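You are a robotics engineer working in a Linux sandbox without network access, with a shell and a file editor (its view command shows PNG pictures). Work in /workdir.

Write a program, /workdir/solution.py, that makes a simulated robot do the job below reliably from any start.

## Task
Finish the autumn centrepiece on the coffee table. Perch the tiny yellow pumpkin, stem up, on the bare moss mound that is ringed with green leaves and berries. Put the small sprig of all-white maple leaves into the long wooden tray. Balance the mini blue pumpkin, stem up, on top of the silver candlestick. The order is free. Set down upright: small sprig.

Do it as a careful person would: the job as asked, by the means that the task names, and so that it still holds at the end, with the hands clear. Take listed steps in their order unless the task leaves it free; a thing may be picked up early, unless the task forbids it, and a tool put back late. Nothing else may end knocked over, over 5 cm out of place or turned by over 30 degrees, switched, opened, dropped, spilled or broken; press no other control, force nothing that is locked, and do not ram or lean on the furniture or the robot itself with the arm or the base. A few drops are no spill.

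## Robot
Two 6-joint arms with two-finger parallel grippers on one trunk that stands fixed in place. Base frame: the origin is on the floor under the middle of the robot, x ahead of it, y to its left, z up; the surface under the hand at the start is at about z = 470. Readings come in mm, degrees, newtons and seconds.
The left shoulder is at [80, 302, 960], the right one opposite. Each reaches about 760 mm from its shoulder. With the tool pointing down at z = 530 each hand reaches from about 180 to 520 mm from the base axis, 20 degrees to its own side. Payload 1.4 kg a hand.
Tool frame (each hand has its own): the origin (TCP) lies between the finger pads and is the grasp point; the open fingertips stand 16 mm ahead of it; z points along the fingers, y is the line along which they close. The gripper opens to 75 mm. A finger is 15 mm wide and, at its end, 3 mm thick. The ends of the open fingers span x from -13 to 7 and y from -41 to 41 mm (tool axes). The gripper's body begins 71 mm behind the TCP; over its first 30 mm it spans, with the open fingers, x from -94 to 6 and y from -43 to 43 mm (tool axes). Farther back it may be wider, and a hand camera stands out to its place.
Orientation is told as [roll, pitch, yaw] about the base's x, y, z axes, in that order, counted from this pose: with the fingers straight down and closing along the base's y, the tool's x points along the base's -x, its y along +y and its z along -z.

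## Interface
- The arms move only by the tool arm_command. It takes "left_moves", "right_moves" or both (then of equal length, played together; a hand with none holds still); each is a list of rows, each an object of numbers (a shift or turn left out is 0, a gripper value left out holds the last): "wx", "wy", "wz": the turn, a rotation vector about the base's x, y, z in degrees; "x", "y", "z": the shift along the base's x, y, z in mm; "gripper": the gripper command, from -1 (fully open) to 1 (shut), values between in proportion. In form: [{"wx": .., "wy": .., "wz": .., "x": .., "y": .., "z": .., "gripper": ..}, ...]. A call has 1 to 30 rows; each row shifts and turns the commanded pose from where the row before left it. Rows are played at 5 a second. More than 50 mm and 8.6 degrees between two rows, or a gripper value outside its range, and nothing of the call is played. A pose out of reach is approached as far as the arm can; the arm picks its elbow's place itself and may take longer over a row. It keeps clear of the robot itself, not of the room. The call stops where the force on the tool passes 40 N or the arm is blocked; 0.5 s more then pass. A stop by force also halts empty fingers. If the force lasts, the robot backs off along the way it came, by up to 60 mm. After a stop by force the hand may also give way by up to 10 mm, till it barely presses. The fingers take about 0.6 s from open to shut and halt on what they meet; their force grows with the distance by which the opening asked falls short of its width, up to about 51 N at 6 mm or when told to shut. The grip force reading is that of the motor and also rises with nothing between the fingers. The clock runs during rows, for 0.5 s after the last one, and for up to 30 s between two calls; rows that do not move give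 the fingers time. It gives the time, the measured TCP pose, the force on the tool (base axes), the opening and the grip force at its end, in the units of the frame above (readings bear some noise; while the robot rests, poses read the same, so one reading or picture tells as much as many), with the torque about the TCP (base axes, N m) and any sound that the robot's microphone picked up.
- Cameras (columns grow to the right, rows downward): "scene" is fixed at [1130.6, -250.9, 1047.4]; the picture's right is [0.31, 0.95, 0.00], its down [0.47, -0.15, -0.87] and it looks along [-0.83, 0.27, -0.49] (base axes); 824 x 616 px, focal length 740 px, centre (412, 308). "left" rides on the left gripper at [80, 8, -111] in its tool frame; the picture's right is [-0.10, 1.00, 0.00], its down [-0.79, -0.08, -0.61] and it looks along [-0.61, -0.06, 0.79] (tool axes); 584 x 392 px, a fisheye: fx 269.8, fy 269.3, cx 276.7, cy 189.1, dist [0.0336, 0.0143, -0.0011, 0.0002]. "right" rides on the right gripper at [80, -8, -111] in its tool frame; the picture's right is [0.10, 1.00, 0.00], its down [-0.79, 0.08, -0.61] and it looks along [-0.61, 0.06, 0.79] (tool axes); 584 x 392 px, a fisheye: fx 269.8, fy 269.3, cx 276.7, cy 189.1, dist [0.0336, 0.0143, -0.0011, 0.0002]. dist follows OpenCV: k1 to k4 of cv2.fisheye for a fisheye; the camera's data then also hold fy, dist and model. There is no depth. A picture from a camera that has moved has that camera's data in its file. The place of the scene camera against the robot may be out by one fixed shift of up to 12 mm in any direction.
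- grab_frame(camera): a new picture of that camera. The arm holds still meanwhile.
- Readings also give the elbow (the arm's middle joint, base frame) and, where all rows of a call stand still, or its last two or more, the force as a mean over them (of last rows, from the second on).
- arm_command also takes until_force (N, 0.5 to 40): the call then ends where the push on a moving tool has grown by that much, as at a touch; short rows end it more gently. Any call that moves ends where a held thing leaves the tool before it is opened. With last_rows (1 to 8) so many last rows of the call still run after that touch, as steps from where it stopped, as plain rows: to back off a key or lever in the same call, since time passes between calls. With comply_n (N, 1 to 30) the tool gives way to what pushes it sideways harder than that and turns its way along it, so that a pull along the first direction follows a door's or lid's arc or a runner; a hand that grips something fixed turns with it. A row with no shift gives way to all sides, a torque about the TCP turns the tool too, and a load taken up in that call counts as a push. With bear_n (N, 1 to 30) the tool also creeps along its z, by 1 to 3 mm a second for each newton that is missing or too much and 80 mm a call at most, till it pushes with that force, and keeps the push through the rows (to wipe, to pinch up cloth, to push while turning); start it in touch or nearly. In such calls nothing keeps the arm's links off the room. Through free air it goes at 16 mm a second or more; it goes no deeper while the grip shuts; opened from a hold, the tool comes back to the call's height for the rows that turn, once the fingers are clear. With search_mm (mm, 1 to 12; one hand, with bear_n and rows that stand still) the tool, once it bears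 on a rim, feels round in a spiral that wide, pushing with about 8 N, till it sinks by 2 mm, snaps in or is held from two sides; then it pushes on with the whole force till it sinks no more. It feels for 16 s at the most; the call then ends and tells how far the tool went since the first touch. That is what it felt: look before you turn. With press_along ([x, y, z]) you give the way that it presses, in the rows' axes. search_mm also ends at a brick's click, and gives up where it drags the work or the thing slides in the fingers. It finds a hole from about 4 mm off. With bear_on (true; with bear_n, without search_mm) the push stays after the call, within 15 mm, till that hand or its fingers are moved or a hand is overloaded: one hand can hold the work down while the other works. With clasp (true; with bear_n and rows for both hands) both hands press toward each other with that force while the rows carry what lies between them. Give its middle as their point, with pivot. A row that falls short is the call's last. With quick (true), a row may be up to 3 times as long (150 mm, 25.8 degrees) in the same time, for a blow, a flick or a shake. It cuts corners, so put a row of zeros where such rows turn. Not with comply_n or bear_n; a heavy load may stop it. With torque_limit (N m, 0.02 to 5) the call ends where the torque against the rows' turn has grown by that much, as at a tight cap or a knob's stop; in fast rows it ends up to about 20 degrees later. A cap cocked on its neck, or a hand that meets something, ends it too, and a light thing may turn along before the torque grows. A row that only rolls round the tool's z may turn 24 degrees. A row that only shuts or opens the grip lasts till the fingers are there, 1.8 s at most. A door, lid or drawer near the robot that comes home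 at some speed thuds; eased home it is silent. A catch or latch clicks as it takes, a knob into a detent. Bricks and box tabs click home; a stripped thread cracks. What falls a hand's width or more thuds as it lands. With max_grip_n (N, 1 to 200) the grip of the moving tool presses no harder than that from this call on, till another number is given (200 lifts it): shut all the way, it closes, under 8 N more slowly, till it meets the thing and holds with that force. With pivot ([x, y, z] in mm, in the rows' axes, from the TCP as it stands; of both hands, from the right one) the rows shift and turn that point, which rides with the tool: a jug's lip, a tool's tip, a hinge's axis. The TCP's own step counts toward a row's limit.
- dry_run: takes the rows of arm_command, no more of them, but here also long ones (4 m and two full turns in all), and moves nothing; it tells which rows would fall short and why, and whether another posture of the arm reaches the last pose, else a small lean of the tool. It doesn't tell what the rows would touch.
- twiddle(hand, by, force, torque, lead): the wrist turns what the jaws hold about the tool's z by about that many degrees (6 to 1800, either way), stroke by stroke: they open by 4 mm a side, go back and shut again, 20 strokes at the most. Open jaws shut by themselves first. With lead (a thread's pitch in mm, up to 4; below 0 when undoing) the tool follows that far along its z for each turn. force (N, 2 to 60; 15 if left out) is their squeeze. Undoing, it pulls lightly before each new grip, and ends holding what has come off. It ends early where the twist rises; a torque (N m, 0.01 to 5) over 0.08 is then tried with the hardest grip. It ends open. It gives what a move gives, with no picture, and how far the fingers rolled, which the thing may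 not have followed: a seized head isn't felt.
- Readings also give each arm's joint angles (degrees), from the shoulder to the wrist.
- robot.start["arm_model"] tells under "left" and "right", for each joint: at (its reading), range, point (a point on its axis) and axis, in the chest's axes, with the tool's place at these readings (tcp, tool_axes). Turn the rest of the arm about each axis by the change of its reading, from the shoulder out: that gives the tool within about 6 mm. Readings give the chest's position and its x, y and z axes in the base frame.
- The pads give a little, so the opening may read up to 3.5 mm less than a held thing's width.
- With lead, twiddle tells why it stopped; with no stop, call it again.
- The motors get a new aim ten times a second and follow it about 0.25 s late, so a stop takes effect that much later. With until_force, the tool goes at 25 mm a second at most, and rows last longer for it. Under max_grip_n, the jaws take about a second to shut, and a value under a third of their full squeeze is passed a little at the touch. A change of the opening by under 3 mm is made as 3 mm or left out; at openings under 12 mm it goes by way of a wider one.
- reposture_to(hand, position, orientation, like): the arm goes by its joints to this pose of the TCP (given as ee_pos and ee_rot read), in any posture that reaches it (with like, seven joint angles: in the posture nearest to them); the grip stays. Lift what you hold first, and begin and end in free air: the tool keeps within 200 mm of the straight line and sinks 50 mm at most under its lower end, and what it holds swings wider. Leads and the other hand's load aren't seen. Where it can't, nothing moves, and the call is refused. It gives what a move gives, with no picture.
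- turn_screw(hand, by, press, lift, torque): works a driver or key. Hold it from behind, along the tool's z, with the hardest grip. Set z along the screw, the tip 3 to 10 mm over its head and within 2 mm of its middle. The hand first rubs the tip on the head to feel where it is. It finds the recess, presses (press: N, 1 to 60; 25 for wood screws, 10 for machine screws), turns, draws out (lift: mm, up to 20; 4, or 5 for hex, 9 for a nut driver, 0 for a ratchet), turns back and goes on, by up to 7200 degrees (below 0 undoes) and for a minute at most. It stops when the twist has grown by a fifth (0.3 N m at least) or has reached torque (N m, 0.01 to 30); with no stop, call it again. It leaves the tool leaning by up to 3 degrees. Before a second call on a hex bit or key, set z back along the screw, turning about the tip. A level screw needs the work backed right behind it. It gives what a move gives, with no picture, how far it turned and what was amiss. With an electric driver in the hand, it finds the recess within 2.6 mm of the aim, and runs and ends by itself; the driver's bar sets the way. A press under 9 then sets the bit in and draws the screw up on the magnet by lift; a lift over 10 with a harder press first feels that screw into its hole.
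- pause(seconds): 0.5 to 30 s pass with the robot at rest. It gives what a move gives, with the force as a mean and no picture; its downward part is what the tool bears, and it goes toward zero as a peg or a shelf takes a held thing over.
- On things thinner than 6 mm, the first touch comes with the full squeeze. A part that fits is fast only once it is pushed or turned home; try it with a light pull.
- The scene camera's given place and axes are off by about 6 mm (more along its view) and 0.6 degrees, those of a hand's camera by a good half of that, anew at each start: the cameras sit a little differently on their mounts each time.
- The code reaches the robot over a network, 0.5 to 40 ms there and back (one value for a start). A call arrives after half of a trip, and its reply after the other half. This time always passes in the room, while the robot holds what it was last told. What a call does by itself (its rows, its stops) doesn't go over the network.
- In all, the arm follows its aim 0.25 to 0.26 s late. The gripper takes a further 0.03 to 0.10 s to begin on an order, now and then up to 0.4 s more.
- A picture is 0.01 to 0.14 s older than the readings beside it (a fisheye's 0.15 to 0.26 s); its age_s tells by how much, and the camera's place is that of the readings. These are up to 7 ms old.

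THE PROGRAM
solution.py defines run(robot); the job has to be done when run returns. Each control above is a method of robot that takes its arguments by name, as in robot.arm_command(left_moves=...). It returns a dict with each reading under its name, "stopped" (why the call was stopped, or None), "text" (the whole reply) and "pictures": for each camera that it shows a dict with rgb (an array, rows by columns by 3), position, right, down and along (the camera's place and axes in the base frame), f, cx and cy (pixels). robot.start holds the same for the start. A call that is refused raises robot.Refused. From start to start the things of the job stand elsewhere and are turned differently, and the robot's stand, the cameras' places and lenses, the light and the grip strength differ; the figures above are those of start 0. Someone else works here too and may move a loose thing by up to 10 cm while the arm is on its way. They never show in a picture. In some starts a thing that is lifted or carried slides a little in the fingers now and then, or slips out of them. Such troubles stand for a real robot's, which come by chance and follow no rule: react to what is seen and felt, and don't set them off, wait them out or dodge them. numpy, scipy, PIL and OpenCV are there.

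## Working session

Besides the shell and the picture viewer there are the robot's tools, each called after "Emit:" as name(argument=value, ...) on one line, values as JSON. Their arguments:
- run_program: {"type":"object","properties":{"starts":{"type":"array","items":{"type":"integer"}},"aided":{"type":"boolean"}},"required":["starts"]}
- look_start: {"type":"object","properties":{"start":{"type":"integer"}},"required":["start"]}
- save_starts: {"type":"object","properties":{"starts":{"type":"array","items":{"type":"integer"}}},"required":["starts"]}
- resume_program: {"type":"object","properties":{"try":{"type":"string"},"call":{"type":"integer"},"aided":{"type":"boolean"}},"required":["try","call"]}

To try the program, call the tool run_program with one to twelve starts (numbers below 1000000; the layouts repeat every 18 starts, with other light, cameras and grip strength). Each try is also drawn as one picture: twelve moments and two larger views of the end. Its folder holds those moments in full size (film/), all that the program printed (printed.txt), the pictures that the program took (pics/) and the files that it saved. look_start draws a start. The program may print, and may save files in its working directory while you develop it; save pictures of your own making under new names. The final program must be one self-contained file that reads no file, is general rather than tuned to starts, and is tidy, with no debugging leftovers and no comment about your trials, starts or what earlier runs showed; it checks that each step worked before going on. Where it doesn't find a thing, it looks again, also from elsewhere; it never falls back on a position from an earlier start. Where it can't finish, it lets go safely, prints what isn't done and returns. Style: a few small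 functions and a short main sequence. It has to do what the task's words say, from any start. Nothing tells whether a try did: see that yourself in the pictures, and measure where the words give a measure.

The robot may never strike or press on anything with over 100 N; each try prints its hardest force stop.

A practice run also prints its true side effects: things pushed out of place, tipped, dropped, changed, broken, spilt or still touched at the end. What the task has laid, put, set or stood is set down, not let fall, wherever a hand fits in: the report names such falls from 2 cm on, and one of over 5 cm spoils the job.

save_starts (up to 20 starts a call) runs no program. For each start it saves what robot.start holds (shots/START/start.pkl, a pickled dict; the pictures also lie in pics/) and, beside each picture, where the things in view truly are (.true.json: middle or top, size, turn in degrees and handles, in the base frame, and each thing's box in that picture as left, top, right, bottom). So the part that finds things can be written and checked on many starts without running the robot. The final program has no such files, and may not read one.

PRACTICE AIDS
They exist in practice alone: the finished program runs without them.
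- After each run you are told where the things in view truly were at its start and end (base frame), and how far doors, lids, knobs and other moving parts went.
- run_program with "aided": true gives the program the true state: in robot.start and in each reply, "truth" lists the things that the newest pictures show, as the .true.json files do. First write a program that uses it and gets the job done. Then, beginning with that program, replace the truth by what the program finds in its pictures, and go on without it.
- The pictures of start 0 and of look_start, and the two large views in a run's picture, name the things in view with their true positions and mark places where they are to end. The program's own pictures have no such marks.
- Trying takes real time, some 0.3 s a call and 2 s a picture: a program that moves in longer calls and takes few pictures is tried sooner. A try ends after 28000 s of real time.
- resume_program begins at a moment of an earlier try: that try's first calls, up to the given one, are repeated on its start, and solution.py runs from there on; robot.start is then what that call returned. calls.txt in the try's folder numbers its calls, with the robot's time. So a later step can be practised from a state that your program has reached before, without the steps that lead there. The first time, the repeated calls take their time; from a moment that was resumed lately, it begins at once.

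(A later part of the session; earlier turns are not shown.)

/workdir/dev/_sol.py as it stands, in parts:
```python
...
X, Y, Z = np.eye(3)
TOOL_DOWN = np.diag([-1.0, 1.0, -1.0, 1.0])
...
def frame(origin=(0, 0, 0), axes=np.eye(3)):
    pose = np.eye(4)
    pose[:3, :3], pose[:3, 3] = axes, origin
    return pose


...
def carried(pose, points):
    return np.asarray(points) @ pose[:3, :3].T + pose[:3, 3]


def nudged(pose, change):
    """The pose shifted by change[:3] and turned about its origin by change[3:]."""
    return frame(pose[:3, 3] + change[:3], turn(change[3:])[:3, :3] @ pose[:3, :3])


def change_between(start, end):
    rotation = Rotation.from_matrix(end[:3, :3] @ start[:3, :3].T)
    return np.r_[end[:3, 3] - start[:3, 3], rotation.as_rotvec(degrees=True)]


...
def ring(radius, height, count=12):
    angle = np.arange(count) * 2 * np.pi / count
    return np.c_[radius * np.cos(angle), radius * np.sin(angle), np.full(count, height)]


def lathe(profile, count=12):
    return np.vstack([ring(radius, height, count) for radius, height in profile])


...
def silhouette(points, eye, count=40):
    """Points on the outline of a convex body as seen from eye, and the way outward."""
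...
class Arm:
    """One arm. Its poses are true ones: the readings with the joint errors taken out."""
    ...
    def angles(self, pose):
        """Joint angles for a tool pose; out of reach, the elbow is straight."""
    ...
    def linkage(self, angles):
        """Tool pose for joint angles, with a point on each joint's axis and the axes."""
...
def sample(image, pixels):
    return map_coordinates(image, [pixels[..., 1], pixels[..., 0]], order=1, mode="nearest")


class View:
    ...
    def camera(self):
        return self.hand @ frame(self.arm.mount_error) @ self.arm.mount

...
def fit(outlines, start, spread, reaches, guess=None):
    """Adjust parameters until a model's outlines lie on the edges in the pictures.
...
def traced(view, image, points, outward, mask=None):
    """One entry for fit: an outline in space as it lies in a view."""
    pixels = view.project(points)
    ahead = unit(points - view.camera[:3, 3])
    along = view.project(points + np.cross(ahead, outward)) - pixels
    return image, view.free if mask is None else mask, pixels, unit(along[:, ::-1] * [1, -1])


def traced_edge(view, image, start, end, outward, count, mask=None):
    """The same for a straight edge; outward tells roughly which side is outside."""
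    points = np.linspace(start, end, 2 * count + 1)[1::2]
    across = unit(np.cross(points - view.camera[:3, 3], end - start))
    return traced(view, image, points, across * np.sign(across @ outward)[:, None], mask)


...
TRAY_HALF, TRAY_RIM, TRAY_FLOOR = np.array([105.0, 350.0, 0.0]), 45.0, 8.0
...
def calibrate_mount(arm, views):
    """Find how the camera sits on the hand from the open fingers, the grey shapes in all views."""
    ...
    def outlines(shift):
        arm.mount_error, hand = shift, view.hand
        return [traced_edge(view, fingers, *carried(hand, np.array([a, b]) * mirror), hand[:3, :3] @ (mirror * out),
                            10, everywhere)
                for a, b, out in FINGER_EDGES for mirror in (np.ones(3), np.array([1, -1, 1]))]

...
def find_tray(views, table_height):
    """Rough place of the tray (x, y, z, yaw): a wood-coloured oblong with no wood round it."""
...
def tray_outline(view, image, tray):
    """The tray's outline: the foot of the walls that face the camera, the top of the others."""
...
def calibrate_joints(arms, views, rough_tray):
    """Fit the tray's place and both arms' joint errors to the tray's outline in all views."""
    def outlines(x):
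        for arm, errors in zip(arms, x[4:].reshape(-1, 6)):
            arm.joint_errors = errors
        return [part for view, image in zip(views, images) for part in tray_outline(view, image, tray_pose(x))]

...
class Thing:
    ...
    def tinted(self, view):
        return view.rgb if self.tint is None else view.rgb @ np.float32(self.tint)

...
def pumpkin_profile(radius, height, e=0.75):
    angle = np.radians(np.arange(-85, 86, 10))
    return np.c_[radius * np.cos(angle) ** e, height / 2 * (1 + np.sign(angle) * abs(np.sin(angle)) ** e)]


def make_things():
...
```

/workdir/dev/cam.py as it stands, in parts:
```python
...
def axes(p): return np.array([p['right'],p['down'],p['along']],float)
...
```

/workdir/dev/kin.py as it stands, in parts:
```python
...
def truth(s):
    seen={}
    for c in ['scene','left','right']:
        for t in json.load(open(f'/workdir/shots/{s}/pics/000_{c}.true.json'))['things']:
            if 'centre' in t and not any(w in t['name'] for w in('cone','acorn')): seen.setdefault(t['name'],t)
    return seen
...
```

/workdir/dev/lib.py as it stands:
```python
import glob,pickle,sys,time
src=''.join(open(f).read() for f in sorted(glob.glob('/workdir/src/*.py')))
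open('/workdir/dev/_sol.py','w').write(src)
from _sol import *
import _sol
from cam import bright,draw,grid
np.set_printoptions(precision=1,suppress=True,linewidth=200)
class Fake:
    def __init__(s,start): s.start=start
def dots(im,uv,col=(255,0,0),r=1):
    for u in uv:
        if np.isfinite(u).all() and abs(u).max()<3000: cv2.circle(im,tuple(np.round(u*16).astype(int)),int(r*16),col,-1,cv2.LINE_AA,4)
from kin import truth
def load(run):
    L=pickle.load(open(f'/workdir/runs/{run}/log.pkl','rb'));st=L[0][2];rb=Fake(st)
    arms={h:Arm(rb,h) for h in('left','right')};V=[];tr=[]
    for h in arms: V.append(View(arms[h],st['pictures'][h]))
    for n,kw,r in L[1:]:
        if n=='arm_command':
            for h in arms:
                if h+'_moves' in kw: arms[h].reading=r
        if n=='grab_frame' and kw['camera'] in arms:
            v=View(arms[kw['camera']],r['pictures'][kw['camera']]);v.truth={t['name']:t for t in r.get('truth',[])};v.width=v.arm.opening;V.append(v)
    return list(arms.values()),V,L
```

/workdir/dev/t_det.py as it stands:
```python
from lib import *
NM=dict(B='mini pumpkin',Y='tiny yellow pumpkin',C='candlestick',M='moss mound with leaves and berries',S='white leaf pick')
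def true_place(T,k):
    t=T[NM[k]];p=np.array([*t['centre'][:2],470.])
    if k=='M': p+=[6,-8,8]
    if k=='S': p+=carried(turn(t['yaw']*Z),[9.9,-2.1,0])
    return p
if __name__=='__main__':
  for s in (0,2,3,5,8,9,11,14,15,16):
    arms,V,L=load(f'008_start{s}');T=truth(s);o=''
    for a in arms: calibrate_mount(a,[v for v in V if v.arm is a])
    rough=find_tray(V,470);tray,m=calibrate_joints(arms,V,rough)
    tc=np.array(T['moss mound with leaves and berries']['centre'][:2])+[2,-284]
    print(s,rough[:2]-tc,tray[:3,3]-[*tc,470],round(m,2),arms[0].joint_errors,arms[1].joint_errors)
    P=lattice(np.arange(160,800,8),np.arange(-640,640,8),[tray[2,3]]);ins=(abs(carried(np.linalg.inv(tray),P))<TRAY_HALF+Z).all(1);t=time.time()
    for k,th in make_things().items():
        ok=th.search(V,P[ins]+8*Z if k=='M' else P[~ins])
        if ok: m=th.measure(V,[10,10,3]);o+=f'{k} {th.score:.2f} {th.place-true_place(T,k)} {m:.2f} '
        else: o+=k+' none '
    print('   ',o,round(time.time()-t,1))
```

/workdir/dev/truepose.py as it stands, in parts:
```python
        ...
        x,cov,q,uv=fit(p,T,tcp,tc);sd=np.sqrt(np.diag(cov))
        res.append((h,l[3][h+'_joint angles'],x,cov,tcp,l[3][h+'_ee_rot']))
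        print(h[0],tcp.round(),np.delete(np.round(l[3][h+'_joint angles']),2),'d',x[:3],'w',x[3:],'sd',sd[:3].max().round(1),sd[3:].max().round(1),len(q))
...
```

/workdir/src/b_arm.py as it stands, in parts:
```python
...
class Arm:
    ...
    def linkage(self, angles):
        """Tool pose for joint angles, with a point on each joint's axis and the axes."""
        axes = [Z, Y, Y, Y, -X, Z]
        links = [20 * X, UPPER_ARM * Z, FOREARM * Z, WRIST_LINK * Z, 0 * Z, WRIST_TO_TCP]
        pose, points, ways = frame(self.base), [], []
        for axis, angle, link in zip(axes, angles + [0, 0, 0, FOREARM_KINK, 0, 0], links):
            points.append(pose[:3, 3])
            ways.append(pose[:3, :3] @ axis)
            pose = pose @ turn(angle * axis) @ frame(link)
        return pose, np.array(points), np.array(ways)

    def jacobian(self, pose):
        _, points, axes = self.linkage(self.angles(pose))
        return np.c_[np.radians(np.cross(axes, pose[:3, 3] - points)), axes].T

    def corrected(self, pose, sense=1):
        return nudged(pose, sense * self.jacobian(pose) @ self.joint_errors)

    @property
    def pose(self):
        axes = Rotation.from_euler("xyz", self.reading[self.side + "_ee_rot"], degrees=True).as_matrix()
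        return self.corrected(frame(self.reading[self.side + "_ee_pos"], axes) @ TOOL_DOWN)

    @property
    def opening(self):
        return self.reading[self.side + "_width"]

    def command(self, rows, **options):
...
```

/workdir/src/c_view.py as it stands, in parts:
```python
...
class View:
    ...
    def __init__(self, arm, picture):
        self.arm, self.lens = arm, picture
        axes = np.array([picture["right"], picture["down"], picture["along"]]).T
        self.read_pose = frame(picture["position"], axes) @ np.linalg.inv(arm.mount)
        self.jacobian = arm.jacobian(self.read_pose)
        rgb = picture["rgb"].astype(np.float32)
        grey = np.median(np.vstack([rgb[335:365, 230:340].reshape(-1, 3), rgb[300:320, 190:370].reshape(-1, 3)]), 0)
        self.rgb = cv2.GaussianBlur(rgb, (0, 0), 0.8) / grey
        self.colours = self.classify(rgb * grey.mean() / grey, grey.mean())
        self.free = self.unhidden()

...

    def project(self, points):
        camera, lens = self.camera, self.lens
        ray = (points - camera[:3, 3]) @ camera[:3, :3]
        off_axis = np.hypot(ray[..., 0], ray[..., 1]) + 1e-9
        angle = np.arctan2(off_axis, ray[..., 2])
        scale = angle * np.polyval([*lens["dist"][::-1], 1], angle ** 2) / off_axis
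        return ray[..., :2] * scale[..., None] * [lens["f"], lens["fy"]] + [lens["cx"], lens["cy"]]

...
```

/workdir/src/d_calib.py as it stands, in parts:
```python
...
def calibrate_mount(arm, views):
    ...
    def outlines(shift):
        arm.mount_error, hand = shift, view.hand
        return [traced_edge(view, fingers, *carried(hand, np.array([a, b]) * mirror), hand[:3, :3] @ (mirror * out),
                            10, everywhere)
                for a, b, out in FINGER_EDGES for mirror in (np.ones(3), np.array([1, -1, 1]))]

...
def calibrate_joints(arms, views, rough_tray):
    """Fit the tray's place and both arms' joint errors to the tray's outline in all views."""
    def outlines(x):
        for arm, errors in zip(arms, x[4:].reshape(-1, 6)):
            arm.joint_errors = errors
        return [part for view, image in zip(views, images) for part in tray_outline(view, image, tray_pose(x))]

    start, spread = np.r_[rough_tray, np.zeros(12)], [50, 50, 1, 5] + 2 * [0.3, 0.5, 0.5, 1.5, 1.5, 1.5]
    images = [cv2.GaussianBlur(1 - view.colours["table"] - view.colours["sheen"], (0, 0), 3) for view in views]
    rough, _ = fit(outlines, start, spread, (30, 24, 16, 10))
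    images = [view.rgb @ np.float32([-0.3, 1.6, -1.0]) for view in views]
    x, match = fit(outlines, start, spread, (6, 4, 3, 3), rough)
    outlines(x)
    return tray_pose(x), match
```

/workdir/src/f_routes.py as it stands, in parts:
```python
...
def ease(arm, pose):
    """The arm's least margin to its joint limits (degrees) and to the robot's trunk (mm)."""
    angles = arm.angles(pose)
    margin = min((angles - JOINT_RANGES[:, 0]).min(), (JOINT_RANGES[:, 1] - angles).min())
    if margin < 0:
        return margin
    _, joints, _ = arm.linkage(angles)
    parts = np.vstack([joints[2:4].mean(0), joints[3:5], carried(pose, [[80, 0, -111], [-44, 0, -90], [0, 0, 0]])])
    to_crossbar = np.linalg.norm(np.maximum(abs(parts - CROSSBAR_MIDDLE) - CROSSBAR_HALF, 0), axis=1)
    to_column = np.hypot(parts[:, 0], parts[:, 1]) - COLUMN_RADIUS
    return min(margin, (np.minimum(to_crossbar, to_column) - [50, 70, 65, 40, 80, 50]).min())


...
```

View /workdir/pics/m.png

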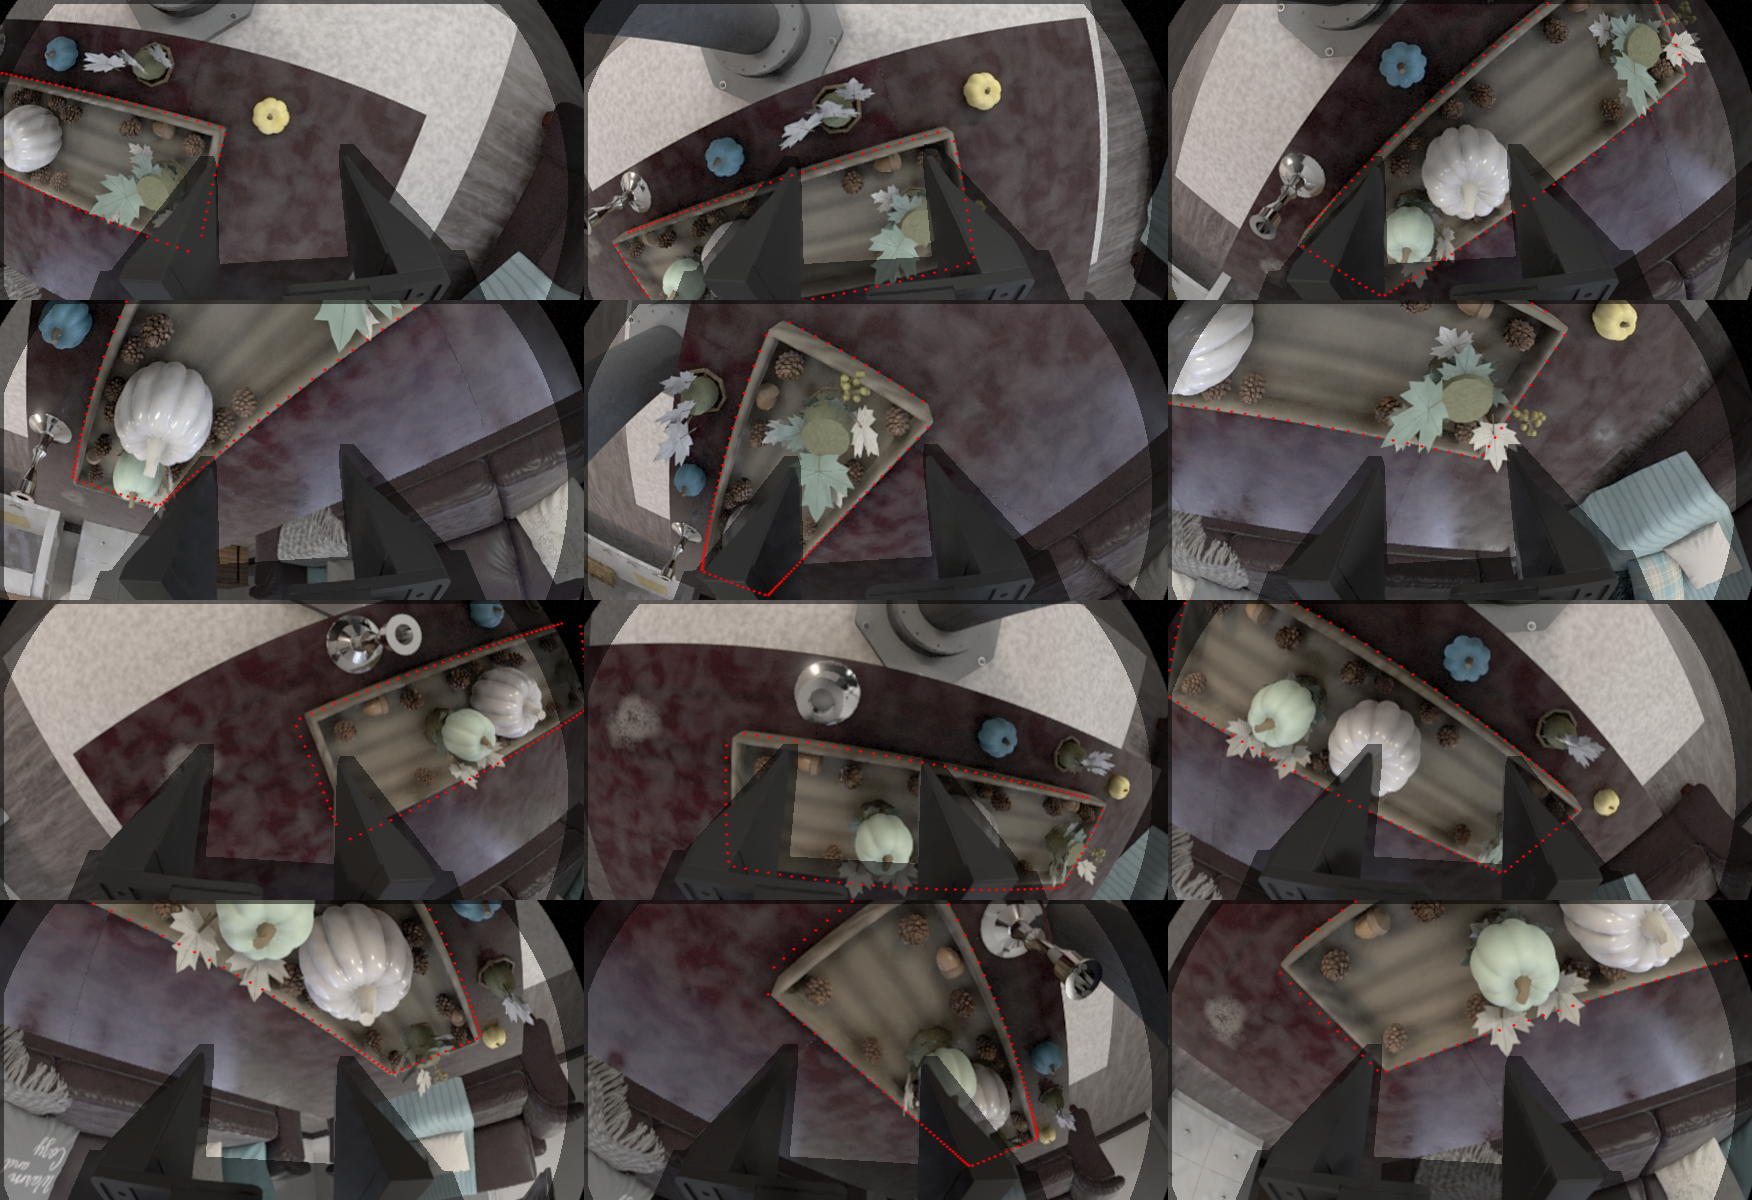

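```bash
cd /workdir; cat > dev/t_err.py <<'E'
from lib import *
from t_det import *
out=[]
for s in (0,2,3,5,8,9,11,14,15,16):
    arms,V,L=load(f'008_start{s}');T=truth(s)
    for a in arms: calibrate_mount(a,[v for v in V if v.arm is a])
    rough=find_tray(V,470);tray,m=calibrate_joints(arms,V,rough)
    tc=np.array(T['moss mound with leaves and berries']['centre'][:2])+[2,-284];TT=frame([*tc,470]);TH=make_things()
    e0={a:a.joint_errors.copy() for a in arms}
    # last motion direction per joint
    dirs={};prev={h:np.delete(L[0][2][h+'_joint angles'],2) for h in('left','right')};last={h:np.zeros(6) for h in prev};D=[np.zeros(6)]*2
    for n,kw,r in L[1:]:
        if n=='arm_command':
            for h in prev:
                q=np.delete(r[h+'_joint angles'],2);d=(q-prev[h])*[-1,1,1,1,1,-1];last[h]=np.where(abs(d)>1.5,np.sign(d),last[h]);prev[h]=q
        else: D.append(last[kw['camera']].copy())
    for v,d in zip(V,D):
        a=v.arm;a.joint_errors=e0[a];h0=v.hand;h0=TT@np.linalg.inv(tray)@h0;rp=v.read_pose;a.joint_errors=np.zeros(6)
        im=v.rgb@np.float32([-.3,1.6,-1]);I={k:TH[k].tinted(v) for k in 'BYC'}
        def outl(x):
            v.read_pose=nudged(h0,x)
            return tray_outline(v,im,TT)+[p for k in 'BYC' for p in TH[k].outlines(v,I[k],frame(true_place(T,k)))]
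        x,m=fit(outl,np.zeros(6),[10,10,10,2,2,2],(12,9,6,4,3,3))
        P=outl(x);px=np.vstack([p[2] for p in P]);n=np.vstack([p[3] for p in P]);ok=sample(v.free,px)>0
        J=np.array([((np.vstack([p[2] for p in outl(x+st)])-px)*n).sum(1)[ok]/.05 for st in np.eye(6)*.05]).T
        err=change_between(rp,nudged(h0,x));out.append(dict(s=s,side=a.side,pose=rp,q=a.angles(rp),err=err,info=J.T@J,dir=d,m=m,jac=v.jacobian))
        if s in(0,15): print(s,a.side[0],a.angles(rp).round(),err,np.linalg.solve(v.jacobian,err),d.astype(int),round(m,2))
pickle.dump(out,open('dev/errs.pkl','wb'))
E
python dev/t_err.py
```

```text
0 l [ 5. 31. 84. 50. -0.  5.] [-3.8 -0.6  2.3 -0.6  4.  -2.9] [-0.2  2.6 -4.   5.4 -0.3  2.7] [0 0 0 0 0 0] 0.97
0 r [42. 40. 71. 55. -1. 42.] [-1.2 -6.4  2.2  1.4  4.2 -3.4] [-2.3  0.6 -0.8  2.4  3.9  1.1] [0 0 0 0 0 0] 0.97
0 l [26. 45. 90. 43.  0.  1.] [ 2.4 -6.4  1.8 -3.6  2.8 -3.1] [-0.9  3.1 -4.9  5.9 -1.5  2.6] [ 1  1  1 -1  0 -1] 1.0
0 l [-15.  46.  96.  36.  -1.  -6.] [ 5.4  9.4  4.9  0.4  4.7 -2.7] [ 1.5  3.4 -6.4  7.8  0.   4.3] [-1  1  1 -1 -1 -1] 0.99
0 l [-45.  58.  63.  45.   0. -10.] [18.7 17.8  3.2  4.9  5.6 -2.5] [  3.2   6.9 -13.5  13.9  -0.5   5.6] [-1  1 -1  1 -1 -1] 0.78
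0 l [-20.  50.  92.  -4. -10.  17.] [-5.1 12.3 -7.2  3.4  2.8 -2.2] [ 0.7  1.2 -2.3  5.5  0.6  3.7] [ 1 -1  1 -1 -1  1] 0.88
0 l [ 5. 55. 80. 26. -8. 55.] [-0.1  1.3 -0.4 -1.   4.6 -2.7] [ 0.4  3.2 -6.9  8.9 -0.9  3. ] [ 1  1 -1  1 -1  1] 0.91
0 l [-16.  48.  96.   8.  14. -45.] [-6.8 13.5 -4.7  1.7  4.2 -2.9] [ 1.5  1.4 -2.1  4.1 -0.6  4.5] [-1 -1  1 -1  1 -1] 0.94
0 r [-26.  45.  91.  43.  -0.  -2.] [ 7.2  2.7  7.5  4.5 -0.5 -4.1] [-1.8  0.9 -3.6  4.2  4.7  1.4] [-1  1 -1  1  0 -1] 0.91
0 r [16. 46. 96. 36.  1.  6.] [ 4.   0.3  7.5  2.7  3.1 -4.4] [-2.6  1.1 -3.6  4.9  3.7  1. ] [-1  1  1 -1  0 -1] 0.88
0 r [45. 58. 63. 45.  0. 10.] [ -3.  -10.3   0.4   1.2   3.8  -3.6] [-2.3 -0.2  0.9  1.2  3.5  1.3] [-1  1 -1  1  0 -1] 0.97
0 r [ 20.  50.  94.  -6.  10. -17.] [-4.4 -7.8  0.   3.3  4.4 -0.6] [-2.6  0.2 -1.4  4.2  5.   0.5] [ 1 -1  1 -1 -1  1] 0.95
0 r [ -5.  54.  81.  25.   8. -55.] [ 0.3 -0.   2.6  4.8  2.3 -2.6] [-1.9  1.3 -4.1  5.3  4.4  1.2] [ 1  1 -1  1 -1  1] 0.92
0 r [ 16.  48.  97.   7. -14.  45.] [ 1.3  0.5  1.6  3.5  3.4 -2.6] [-1.9  0.9 -3.5  5.4  4.   1.8] [-1 -1  1 -1  1 -1] 0.92
15 l [-3. 36. 69. 61.  0. -3.] [-2.2  0.5  1.2 -0.4 -1.8 -0.5] [ 0.1 -2.3  3.2 -2.7 -0.3  0.6] [0 0 0 0 0 0] 0.98
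15 r [29. 37. 74. 55.  0. 29.] [ 0.7 -5.2  3.5 -1.7  3.1 -1.3] [-0.8  2.5 -4.5  5.5  0.   0.5] [0 0 0 0 0 0] 0.97
15 l [26. 45. 91. 42.  0.  1.] [ 0.1  2.  -7.8 -0.3 -2.8 -0.7] [ 0.7 -0.7  2.7 -4.4 -1.1  1.7] [ 1  1  1 -1  0  1] 0.92
15 l [-16.  46.  96.  36.  -1.  -5.] [ 1.9  3.9 -6.2 -1.5 -2.3 -0.4] [ 1.  -0.9  2.8 -4.4 -0.5  1.5] [-1  1  1 -1 -1 -1] 0.98
15 l [-45.  58.  62.  46.   0. -10.] [-1.5 -0.4 -4.  -1.1 -1.4 -0.4] [-0.3 -1.4  3.6 -4.   0.2  0.1] [-1  1 -1  1 -1 -1] 0.97
15 l [-20.  50.  93.  -5. -10.  17.] [-2.6  1.4  3.1 -0.1 -1.6 -0.6] [-0.1 -1.4  2.7 -2.7  0.1  0.7] [ 1 -1  1 -1 -1  1] 0.86
15 l [ 5. 54. 81. 26. -8. 55.] [-0.9  1.7  0.4 -0.6 -2.  -0.7] [ 0.5 -1.5  3.1 -3.4 -0.9  1.1] [ 1  1 -1  1 -1  1] 0.93
15 l [-16.  48.  96.   8.  14. -45.] [-3.9  3.1  3.8 -0.7 -1.1 -0.6] [ 0.5 -1.9  3.2 -2.8 -0.6  1. ] [-1 -1  1 -1  1 -1] 0.75
15 r [-26.  45.  91.  42.  -0.  -1.] [ 4.1  3.4  8.1  1.9  2.3 -1.4] [ 0.2  1.6 -4.3  5.7  1.   1.4] [-1  1 -1  1  0 -1] 0.9
15 r [16. 46. 97. 36.  1.  6.] [ 0.7 -4.   7.9 -0.9  2.8 -1.5] [-1.   0.9 -3.2  5.2 -0.   0.6] [-1  1  1 -1 -1 -1] 0.98
15 r [45. 58. 63. 45. -0. 10.] [  3.4 -10.7   1.7  -2.8   2.6  -1.4] [-1.3  2.3 -4.5  5.9 -0.2  0. ] [-1  1 -1  1 -1 -1] 0.96
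15 r [ 20.  50.  93.  -5.  10. -17.] [-2.5 -6.6 -4.  -0.9  4.  -0.6] [-0.9  1.3 -3.5  6.3  0.6  0. ] [ 1 -1  1 -1 -1  1] 0.93
15 r [ -5.  55.  80.  26.   9. -55.] [-1.2 -0.3  2.6  1.1  3.5 -0.9] [-0.4  1.8 -4.8  6.5  0.7  0.6] [ 1  1 -1  1 -1  1] 0.88
15 r [ 16.  48.  97.   8. -15.  45.] [-2.6 -3.8  0.5 -0.4  3.5 -0.9] [-0.7  1.1 -3.4  5.9  0.5  0.4] [-1 -1  1 -1  1 -1] 0.85
```

```bash
cd /workdir; cat > dev/t.py <<'E'
from lib import *
from scipy.optimize import least_squares
D=pickle.load(open('dev/errs.pkl','rb'));st=pickle.load(open('shots/0/start.pkl','rb'));A={h:Arm(Fake(st),h) for h in('left','right')}
G={}
for d in D:
    if d['m']>.8: G.setdefault((d['s'],d['side']),[]).append(d)
    d['W']=np.linalg.cholesky(np.linalg.inv(np.linalg.inv(d['info']/4+np.eye(6)*1e-4)+np.diag([.5]*3+[.02]*3))).T
    a=A[d['side']];p,pts,ax=a.linkage(d['q']);ms=[(.5*(pts[1]+pts[2]),1.2,1),(pts[2]*.5+pts[3]*.5,1.0,2),(pts[3]*.6+pts[4]*.4,.6,3),(pts[5]+p[:3,:3]@[10,0,40],.7,5)]
    d['tau']=np.array([sum(np.cross((c-pts[j])/1000,[0,0,-9.8*w])@ax[j] for c,w,k in ms if k>=j) for j in range(6)])
def res(d,e):
    return change_between(A[d['side']].linkage(d['q']+e)[0],nudged(d['pose'],d['err']))
for mode in ('off','dir','sag'):
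    chi=[];X=[];R=[]
    for k,g in G.items():
        ex=lambda d,x: {'off':0,'dir':x[6:]*d['dir'],'sag':x[6:]*(d['tau']-[0,9,4,.3,0,0])}[mode]
        f=lambda x: np.concatenate([d['W']@res(d,x[:6]+ex(d,x)) for d in g]+[x[:6]/5,x[6:]/.5])
        r=least_squares(f,np.zeros(12),loss='soft_l1',f_scale=2);X.append(r.x);chi.append(r.cost/len(g));R+=[res(d,r.x[:6]+ex(d,r.x)) for d in g]
        if mode=='off':
            a=A[k[1]];d=[d for d in D if (d['s'],d['side'])==k][0]
            print(k,r.x[:6],change_between(d['pose'],a.linkage(d['q']+r.x[:6])[0]),round(chi[-1],1))
    with np.printoptions(precision=2): print(mode,np.mean(chi),np.mean(X,0),np.std(X,0),np.std(R,0))
print(np.mean([d['tau'] for d in D],0),np.std([d['tau'] for d in D],0))
E
python dev/t.py
```

```text
(0, 'left') [ 0.3  2.7 -4.9  6.5 -0.2  3.1] [-3.8  2.9  5.5 -0.6  4.3 -2.8] 17.4
(0, 'right') [-2.2  1.3 -3.3  4.5  4.2  1.2] [ 0.8 -2.3  8.6  1.5  4.6 -3.4] 13.0
(2, 'left') [ 0.8 -0.7  1.5 -2.  -1.7 -0.7] [ 1.9 -0.6 -1.  -2.  -0.1  1.4] 5.5
(2, 'right') [-0.5 -0.1 -0.9  1.6  0.9 -1. ] [-0.6 -1.2  4.5  0.8  0.6  0.5] 8.0
(3, 'left') [ 0.1 -1.2  1.7 -1.8  0.2 -0.8] [-1.1  0.1 -2.9  0.4 -1.3  0.9] 7.2
(3, 'right') [-0.7  1.1 -2.8  4.1 -0.1  0.4] [ 1.9 -5.6  5.3 -2.   1.5 -1.1] 9.1
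(5, 'left') [ 1.4  1.3 -2.1  3.2 -0.1 -1. ] [3.7 9.  0.  1.7 1.8 2.3] 18.5
(5, 'right') [ 0.2 -1.1  1.1 -1.  -0.5 -0.4] [-0.3 -1.1  1.  -0.7 -1.   0.5] 6.6
(8, 'left') [ 1.4 -0.4  1.2 -0.9 -2.   1.3] [-0.1  4.6 -1.1 -1.6  1.2  0. ] 6.8
(8, 'right') [-0.2 -2.2  2.7 -3.2  1.1  1.6] [ 2.   2.8  1.3  0.5 -2.9 -1.8] 8.3
(9, 'left') [ 0.4 -2.2  3.8 -4.9 -0.9  1.3] [ 1.3  0.2 -5.2 -1.3 -3.1 -1. ] 8.5
(9, 'right') [-0.1 -0.6  0.3  0.1  0.5 -2.3] [-1.3 -1.3  2.7  0.5  0.   2.3] 6.7
(11, 'left') [ 1.3 -0.7  0.9 -0.8 -2.4 -0.9] [-0.8 -2.9 -1.  -2.3 -1.   2.2] 8.0
(11, 'right') [-0.1 -0.  -0.9  1.2 -0.7 -2.8] [ 2.8 -3.2  3.6 -0.6 -0.4  2.6] 13.3
(14, 'left') [ 0.5 -1.2  2.4 -2.3 -0.8  0.6] [-0.1  1.9 -1.2 -1.4 -0.1 -0.2] 5.3
(14, 'right') [-0.2 -0.5 -0.1  0.3  0.9 -1. ] [ 0.1  0.8  2.6  0.8 -0.3  0.9] 5.4
(15, 'left') [ 0.5 -1.   1.8 -2.2 -0.5  1. ] [ 1.5  2.2 -1.7 -0.6 -1.4 -0.6] 5.5
(15, 'right') [-0.9  1.8 -4.2  5.8  0.4  0.3] [-1.4 -5.8  7.5 -1.3  3.3 -1.2] 12.8
(16, 'left') [ 0.3  0.1 -0.5  1.2  0.2 -0. ] [-1.9  1.4  2.3  0.1  0.7  0.3] 9.0
(16, 'right') [-0.8 -0.4  0.2  0.3  1.3 -1.7] [ 0.5 -3.3  2.8  0.7  1.1  0.9] 8.0
off 9.143877673874211 [ 0.06 -0.2  -0.1   0.48 -0.01 -0.08  0.    0.    0.    0.    0.    0.  ] [0.83 1.25 2.29 2.99 1.38 1.4  0.   0.   0.   0.   0.   0.  ] [3.04 3.76 2.88 0.5  0.48 0.25]
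dir 6.333778361785717 [ 0.09 -0.24  0.18  0.24 -0.02 -0.09 -0.01 -0.28 -0.12  0.13 -0.06 -0.05] [0.81 1.22 2.33 3.07 1.35 1.4  0.22 0.1  0.31 0.3  0.42 0.16] [2.56 3.63 3.24 0.48 0.44 0.23]
sag 6.817192017149151 [ 0.06 -0.39  0.28  0.65  0.01 -0.09 -0.    0.13  0.15  0.97  0.21  0.  ] [0.81 1.25 2.29 2.96 1.36 1.39 0.   0.07 0.16 0.39 0.12 0.  ] [2.32 3.73 2.78 0.49 0.44 0.25]
[ 0.   8.6  3.2 -0.  -0.  -0. ] [0.  1.  0.5 0.2 0.  0. ]
```

```bash
cd /workdir; python - <<'E'
s=open('src/b_arm.py').read()
a=s.index('    def jacobian');b=s.index('    @property\n    def pose')
s=s[:a]+'''    def corrected(self, pose, sense=1):
        return self.linkage(self.angles(pose) + sense * self.joint_errors)[0]

'''+s[b:]
s=s.replace('''        """Tool pose for joint angles, with a point on each joint's axis and the axes."""''','''        """Tool pose for joint angles, and a point on each joint's axis."""''')
s=s.replace("pose, points, ways = frame(self.base), [], []","pose, points = frame(self.base), []").replace("            ways.append(pose[:3, :3] @ axis)\n","").replace("return pose, np.array(points), np.array(ways)","return pose, np.array(points)")
open('src/b_arm.py','w').write(s)
s=open('src/c_view.py').read()
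s=s.replace("""        self.read_pose = frame(picture["position"], axes) @ np.linalg.inv(arm.mount)
        self.jacobian = arm.jacobian(self.read_pose)
""","""        self.read_angles = arm.angles(frame(picture["position"], axes) @ np.linalg.inv(arm.mount))
        self.settle()
""")
a=s.index('    @property\n    def hand');b=s.index('    def project')
s=s[:a]+'''    def settle(self):
        """Work out where hand and camera were, by the arm's present calibration."""
        self.hand = self.arm.linkage(self.read_angles + self.arm.joint_errors)[0]
        self.camera = self.hand @ frame(self.arm.mount_error) @ self.arm.mount

'''+s[b:]
open('src/c_view.py','w').write(s)
s=open('src/d_calib.py').read()
s=s.replace("        arm.mount_error, hand = shift, view.hand\n","        arm.mount_error, hand = shift, view.hand\n        view.settle()\n")
s=s.replace("""        for arm, errors in zip(arms, x[4:].reshape(-1, 6)):
            arm.joint_errors = errors
""","""        for arm, error in zip(arms, x[4:].reshape(-1, 6)):
            usual = frame([350, 200 * arm.sign, 800]) @ TOOL_DOWN
            arm.joint_errors = arm.angles(nudged(usual, error)) - arm.angles(usual)
        for view in views:
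            view.settle()
""").replace("2 * [0.3, 0.5, 0.5, 1.5, 1.5, 1.5]","2 * [2, 2, 2, 2.5, 2.5, 2.5]").replace("[50, 50, 1, 5]","[50, 50, 2, 5]")
open('src/d_calib.py','w').write(s)
s=open('src/f_routes.py').read()
s=s.replace("_, joints, _ = arm.linkage(angles)","joints = arm.linkage(angles)[1]")
open('src/f_routes.py','w').write(s)
E
python dev/t_det.py
```

```text
0 [29. -1.] [-12.7   5.5  -9.8] 0.69 [ 0.7  4.3 -6.1  8.3 -0.1  2.9] [-1.6  2.2 -2.5  3.7  4.8  1.4]
    B 0.83 [-14.1   5.4   0.8] 0.72 Y 0.78 [-17.8   6.5  -2.8] 0.70 C 0.50 [-12.4   5.9  -1. ] 0.57 M 0.79 [-14.6   7.5 -11.6] 0.60 S 0.52 [-17.3  -4.4  -7.7] 0.56  1.3
2 [-3. 28.] [-7.1 -6.3 -5.3] 0.7 [ 0.4  0.9 -0.6 -0.5 -2.1 -0.5] [-0.8  0.9 -2.3  3.3  0.9 -0.2]
    B 0.87 [-7.8 -2.8 -1.7] 0.78 Y 0.86 [-3.5 -5.7 -2. ] 0.78 C 0.70 [-6.8 -1.6 -0.7] 0.68 M 0.85 [-6.1 -3.8 -8.2] 0.76 S 0.68 [-8.6  2.9  1. ] 0.69  1.4
3 [ 9. -1.] [-3.2 -6.8 -8. ] 0.7 [-0.7  0.5 -0.3 -0.4  0.1 -1.1] [-0.9  1.9 -3.1  4.6 -0.1  1. ]
    B 0.89 [-6.5 -2.3 -0.9] 0.79 Y 0.88 [-4.2 -6.7 -3.6] 0.78 C 0.72 [-5.2 -3.3 -2.8] 0.65 M 0.69 [ -3.3  -3.3 -13. ] 0.64 S 0.67 [-7.3 -6.7 -8.9] 0.61  1.5
5 [-13.   8.] [-6.5  4.5 -9.7] 0.74 [ 1.4  2.9 -4.7  6.5 -0.2 -1.7] [ 1.   0.6 -1.1  1.  -0.4  0.1]
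    B 0.86 [-8.3  3.4  2.5] 0.77 Y 0.86 [-10.4   2.5   0.9] 0.79 C 0.62 [-4.5  3.7 -0.1] 0.65 M 0.86 [-9.8  8.5 -9.7] 0.72 S 0.75 [-15.5  -1.9  -4.9] 0.66  1.4
8 [-13.  11.] [ 0.5 -0.7 -8.6] 0.74 [ 1.2  1.1 -1.1  0.9 -2.2  0.9] [-0.  -0.4  0.9 -2.5  0.9  2.2]
    B 0.78 [-1.7  0.7 -3. ] 0.68 Y 0.85 [-0.9 -1.3 -5.1] 0.70 C 0.57 [-0.1  0.4  1.1] 0.54 M 0.87 [-0.3  0.5 -8.4] 0.76 S 0.57 [ 1.6  4.  -0.9] 0.52  1.4
9 [-19.   2.] [-1.3 -4.  -7.5] 0.68 [ 0.2 -1.2  3.  -4.2 -1.3  1.2] [-0.5  0.4 -0.3  0.4  0.7 -2.5]
    B 0.83 [-2.6 -3.3 -2.8] 0.72 Y 0.78 [-5.1 -3.8 -1.9] 0.73 C 0.63 [-5.6 -2.8 -1.8] 0.67 M 0.81 [-10.   -1.3 -10.1] 0.76 S 0.59 [-5.6 -8.8 -3.9] 0.62  1.5
11 [-13.   3.] [-3.5 -1.6 -9.8] 0.72 [ 1.   1.1 -0.8  0.3 -2.5 -1.7] [-0.   0.7 -1.2  1.4 -0.6 -2.6]
    B 0.87 [-6.2 -1.7 -0.5] 0.72 Y 0.44 [-9.1 -4.6  1.9] 0.71 C 0.68 [-4.6 -1.1 -1.3] 0.59 M 0.71 [ -8.5  -0.  -11.9] 0.73 S 0.66 [-12.4  -1.   -3.6] 0.58  1.4
14 [-15.  20.] [-5.  -4.6 -4.4] 0.73 [ 0.2 -0.2  0.6 -0.9 -1.   0.8] [-0.7 -0.1  0.   0.6  1.  -0.6]
    B 0.72 [-6.8 -0.8  1.4] 0.78 Y 0.78 [-2.4 -1.3  2. ] 0.82 C 0.69 [-7.4 -1.7  0.6] 0.70 M 0.76 [-4.4 -1.9 -8.1] 0.70 S 0.48 [-9.1 -7.4 -4.8] 0.57  1.6
15 [-5.  9.] [-7.1 -9.3 -8.2] 0.73 [-0.4 -0.6  2.6 -3.  -0.8  0.7] [-1.2  2.6 -4.2  6.3  0.4  0.9]
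    B 0.79 [-11.   -4.5  -3.9] 0.74 Y 0.85 [-6.4 -4.5 -0.7] 0.69 C 0.73 [-10.6  -4.6  -4.1] 0.64 M 0.92 [ -7.1  -6.9 -10.6] 0.81 S 0.57 [-5.5 -2.2 -3.7] 0.66  1.5
16 [ 11. -14.] [-8.3  4.5 -7.3] 0.72 [ 0.4  1.8 -2.8  3.7  0.3 -0.7] [ 0.2  0.3 -0.1  0.7  1.1 -1.2]
    B 0.89 [-9.2  1.5 -1.8] 0.84 Y 0.86 [-13.    0.6   0.4] 0.84 C 0.52 [-9.  -0.7  1.7] 0.54 M 0.67 [-12.5   6.5 -12.7] 0.61 S 0.54 [-14.6  -2.5  -4.1] 0.74  1.5
```

```bash
cd /workdir; cat > dev/t_shape.py <<'E'
from lib import *
from t_det import *
names='hx hy rim foot  Br Bh Be Yr Yh Ye Cb Cbz Cf Cfz Mr Mz Mx My Sr Sh Sx Sy'.split()
p0=np.array([105,350,45,0, 28,48,.75,24.5,40,.75,45,2,22,140,27,69,0,0,23,50,0,0.]);sp=np.array([3,3,5,4,2,3,.1,2,3,.1,2,.3,2,1,3,5,3,3,2,3,3,3])
def tray_o(view,image,tray,p):
    H=np.array([p[0],p[1],0]);eye=carried(np.linalg.inv(tray), view.camera[:3, 3]);parts=[]
    for out, along, count in [(X, Y, 24), (-X, Y, 24), (Y, X, 10), (-Y, X, 10)]:
        facing=(eye-out*TRAY_HALF)@out>0;mid=out*H+(p[3] if facing else p[2])*Z
        parts.append(traced_edge(view,image,*carried(tray,[mid-along*H,mid+along*H]),tray[:3,:3]@(out+(-Z if facing else Z)),count))
    return parts
R=[]
for s in map(int,sys.argv[1:]):
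    arms,V,L=load(f'008_start{s}');T=truth(s)
    for a in arms: calibrate_mount(a,[v for v in V if v.arm is a])
    tray,m=calibrate_joints(arms,V,find_tray(V,470));TH=make_things()
    tc=np.array(T['moss mound with leaves and berries']['centre'][:2])+[2,-284];TT=frame([*tc,470])
    I=[{**{k:TH[k].tinted(v) for k in TH},'T':v.rgb@np.float32([-.3,1.6,-1])} for v in V];P={k:true_place(T,k) for k in TH}
    def outl(x):
        for arm,e in zip(arms,x[:12].reshape(2,6)):
            u=frame([350,200*arm.sign,800])@TOOL_DOWN;arm.joint_errors=arm.angles(nudged(u,e))-arm.angles(u)
        p=x[12:];o=[]
        B=[('B',lathe(pumpkin_profile(*p[4:7]),40)),('Y',lathe(pumpkin_profile(*p[7:10]),40)),('C',ring(p[10],p[11],60)),('C',ring(p[12],p[13],60)),('M',ring(p[14],p[15],60)+[p[16],p[17],0]),
           ('S',lathe(np.array([(23, 5), (23, 20), (20, 34), (13, 45), (3, 50)])*[p[18]/23,p[19]/50],40)+[p[20],p[21],0])]
        for v,im in zip(V,I):
            v.settle();o+=tray_o(v,im['T'],TT,p)+[traced(v,im[k],*silhouette(b+P[k],v.camera[:3,3],24)) for k,b in B]
        return o
    g=np.concatenate([change_between(u:=frame([350,200*a.sign,800])@TOOL_DOWN,a.corrected(u))*[0,0,0,1,1,1] for a in arms]+[p0])
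    x,m=fit(outl,np.r_[np.zeros(12),p0],np.r_[[3,3,3,2.5,2.5,2.5]*2,sp],(12,8,5,4,3,3),g)
    print(s,round(m,2),x[:12],'\n  ',' '.join(f'{n}={v:.{2 if n[-1]=="e" else 1}f}' for n,v in zip(names,x[12:])),flush=True)
E
python dev/t_shape.py 0 2 3 5 > /tmp/a & python dev/t_shape.py 8 9 14 15 > /tmp/b; wait; cat /tmp/a /tmp/b
```

```text
0 0.61 [ 3.9  6.1 10.4  1.7  5.2 -2.3  7.8  1.9  8.1  3.1  4.9 -3.9] 
   hx=105.9 hy=354.6 rim=36.6 foot=-7.3 Br=28.7 Bh=46.7 Be=0.76 Yr=25.6 Yh=40.6 Ye=0.78 Cb=43.1 Cbz=1.8 Cf=21.7 Cfz=139.0 Mr=27.7 Mz=57.7 Mx=1.1 My=4.2 Sr=23.9 Sh=47.6 Sx=-2.2 Sy=3.0
2 0.68 [ 2.4 -2.5 -1.  -1.8 -0.   1.6  4.2 -1.1  6.9  0.6  1.7 -0.1] 
   hx=104.5 hy=349.8 rim=42.3 foot=-2.3 Br=29.8 Bh=43.2 Be=0.76 Yr=25.3 Yh=38.2 Ye=0.75 Cb=44.8 Cbz=2.0 Cf=21.4 Cfz=139.3 Mr=28.2 Mz=63.1 Mx=-2.4 My=1.7 Sr=23.2 Sh=49.8 Sx=-2.1 Sy=4.3
3 0.67 [ 4.  -0.1 -0.5 -0.2 -0.8  1.3  1.6 -5.2  8.8 -1.   3.1 -1.6] 
   hx=102.4 hy=354.9 rim=42.8 foot=-7.0 Br=29.0 Bh=46.7 Be=0.75 Yr=25.2 Yh=36.2 Ye=0.73 Cb=44.6 Cbz=1.7 Cf=21.1 Cfz=140.3 Mr=27.9 Mz=60.1 Mx=2.9 My=1.9 Sr=24.3 Sh=45.8 Sx=-3.1 Sy=0.4
5 0.65 [ 1.7  6.4  4.6  1.1  4.4  3.5  6.8  0.   2.6 -0.4  0.2  0.3] 
   hx=103.9 hy=353.0 rim=37.0 foot=-11.1 Br=29.1 Bh=47.6 Be=0.78 Yr=25.6 Yh=36.7 Ye=0.67 Cb=44.5 Cbz=2.0 Cf=21.6 Cfz=139.6 Mr=27.4 Mz=57.1 Mx=1.9 My=4.3 Sr=20.7 Sh=48.5 Sx=-6.2 Sy=0.9
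8 0.66 [ 2.7 -0.4  0.4 -1.6  1.6  0.3  6.5  6.  -1.2  1.4 -1.3 -2. ] 
   hx=103.4 hy=348.7 rim=38.6 foot=-8.3 Br=29.3 Bh=42.6 Be=0.75 Yr=25.8 Yh=31.8 Ye=0.60 Cb=44.4 Cbz=2.0 Cf=21.8 Cfz=141.2 Mr=27.0 Mz=60.2 Mx=1.5 My=-0.0 Sr=25.4 Sh=49.3 Sx=4.1 Sy=1.4
9 0.69 [ 3.9 -0.6 -3.  -1.7 -2.  -0.6  0.6 -1.3  1.5  0.7  0.3  1.9] 
   hx=103.4 hy=350.2 rim=39.9 foot=-3.5 Br=28.9 Bh=45.4 Be=0.73 Yr=25.5 Yh=39.1 Ye=0.83 Cb=44.6 Cbz=1.7 Cf=21.3 Cfz=137.4 Mr=27.2 Mz=59.0 Mx=-3.8 My=2.3 Sr=24.4 Sh=49.1 Sx=-1.7 Sy=-3.7
14 0.73 [-0.6  1.9 -3.6 -1.2 -0.5 -0.2  3.8  1.7  2.4  0.7  0.8  0.7] 
   hx=104.6 hy=350.7 rim=40.6 foot=-4.1 Br=28.7 Bh=46.4 Be=0.74 Yr=24.8 Yh=40.5 Ye=0.71 Cb=44.6 Cbz=1.9 Cf=21.1 Cfz=138.9 Mr=27.9 Mz=59.2 Mx=-1.2 My=2.0 Sr=22.5 Sh=48.5 Sx=-4.6 Sy=-0.6
15 0.66 [ 0.9  1.  -2.  -0.9 -0.8 -0.3  4.3 -4.4  9.7 -0.8  4.1 -1.6] 
   hx=104.7 hy=351.7 rim=42.2 foot=-1.7 Br=29.5 Bh=44.2 Be=0.79 Yr=24.7 Yh=40.7 Ye=0.70 Cb=44.6 Cbz=1.9 Cf=21.2 Cfz=140.0 Mr=26.7 Mz=62.9 Mx=-0.9 My=1.1 Sr=23.6 Sh=49.0 Sx=1.0 Sy=3.5
```

```bash
cd /workdir; grep -l -i goal -r shots/0 start0 2>/dev/null; python -c "
import json
d=json.load(open('shots/0/pics/000_scene.true.json'));print(d.keys())
for t in d['things']:
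    if 'cone' not in t['name'] and 'acorn' not in t['name']: print(t)
"; cat dev/carve.py | head -40
```

```text
dict_keys(['time_s', 'things'])
{'name': 'tiny yellow pumpkin', 'centre': [322.0, 397.0, 494.0], 'size': [50.0, 51.0, 48.0], 'yaw': 176.0, 'tilt': 0, 'foot_top_z': [470.0, 518.0], 'box': [639, 284, 674, 316]}
{'name': 'moss mound with leaves and berries', 'centre': [463.0, 269.0, 538.0], 'size': [168.0, 123.0, 122.0], 'yaw': -90.0, 'tilt': 0, 'foot_top_z': [477.0, 599.0], 'box': [577, 304, 698, 390]}
{'name': 'white leaf pick', 'centre': [293.0, 188.0, 530.0], 'size': [127.0, 78.0, 123.0], 'yaw': 100.0, 'tilt': 0, 'foot_top_z': [469.0, 592.0], 'box': [493, 252, 562, 328]}
{'name': 'mini pumpkin', 'centre': [299.0, 9.0, 500.0], 'size': [58.0, 57.0, 59.0], 'yaw': -13.0, 'tilt': 0, 'foot_top_z': [470.0, 529.0], 'box': [390, 312, 430, 334]}
{'name': 'candlestick', 'centre': [291.0, -251.0, 540.0], 'size': [90.0, 90.0, 140.0], 'yaw': -171.0, 'tilt': 0, 'foot_top_z': [470.0, 610.0], 'box': [190, 278, 258, 386]}
{'name': 'pearl pumpkin', 'centre': [453.0, -25.0, 548.0], 'size': [115.0, 115.0, 139.0], 'yaw': -90.0, 'tilt': 0, 'foot_top_z': [478.0, 617.0], 'box': [373, 315, 472, 431]}
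{'name': 'small mint pumpkin', 'centre': [463.0, -148.0, 567.0], 'size': [72.0, 72.0, 88.0], 'yaw': -90.0, 'tilt': 0, 'foot_top_z': [523.0, 611.0], 'box': [289, 342, 357, 420]}
{'name': 'centrepiece tray', 'centre': [465.0, -15.0, 492.0], 'size': [700.0, 210.0, 45.0], 'yaw': -90.0, 'tilt': 0, 'foot_top_z': [470.0, 515.0], 'box': [128, 305, 733, 553]}
from truepose import *
views=[]
for run,sel in (('runs/005_start10',range(13)),('runs/002_start1',range(3,10))):
    L=pickle.load(open(run+'/log.pkl','rb'));P=[l for l in L if l[0]=='pic' and l[1]!='scene'];res=pickle.load(open(run+'/poses.pkl','rb'))
    for i in sel:
        l=P[i];p=l[4]['pictures']['left'];t=[t for t in l[4]['truth'] if t['name']=='white leaf pick'][0]
        A,C=pose(p,res[i][2],res[i][4]);Z=Rot.from_euler('z',t['yaw'],degrees=True).as_matrix()
        o=np.r_[t['centre'][:2],470]
        views.append((p,A@Z,Z.T@(C-o)))
pickle.dump(views,open('dev/sprigviews.pkl','wb'))
ims=[]
for p,A,C in views:
    # virtual pinhole looking at the sprig, upright
    tgt=np.array([0,0,60.]);f=tgt-C;D=np.linalg.norm(f);f/=D;r=np.cross(f,[0,0,1]);r/=np.linalg.norm(r);d=np.cross(f,r)
    g=(np.arange(340)-170)/2.2;X=tgt+g[None,:,None]*r+g[:,None,None]*d
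    uv=proj(p,X,A,C).astype('float32');im=cv2.remap(bright(p['rgb'],.55),uv[...,0],uv[...,1],cv2.INTER_CUBIC)
    for k in range(0,340,50):
        cv2.line(im,(k,0),(k,6),(0,255,0));cv2.line(im,(0,k),(6,k),(0,255,0))
    cv2.putText(im,f'{len(ims)} az {np.degrees(np.arctan2(C[1],C[0])):.0f} el {np.degrees(np.arcsin(-f[2])):.0f}',(8,20),0,.5,(255,255,0));ims.append(im)
grid(ims,5,'pics/m.png')
```

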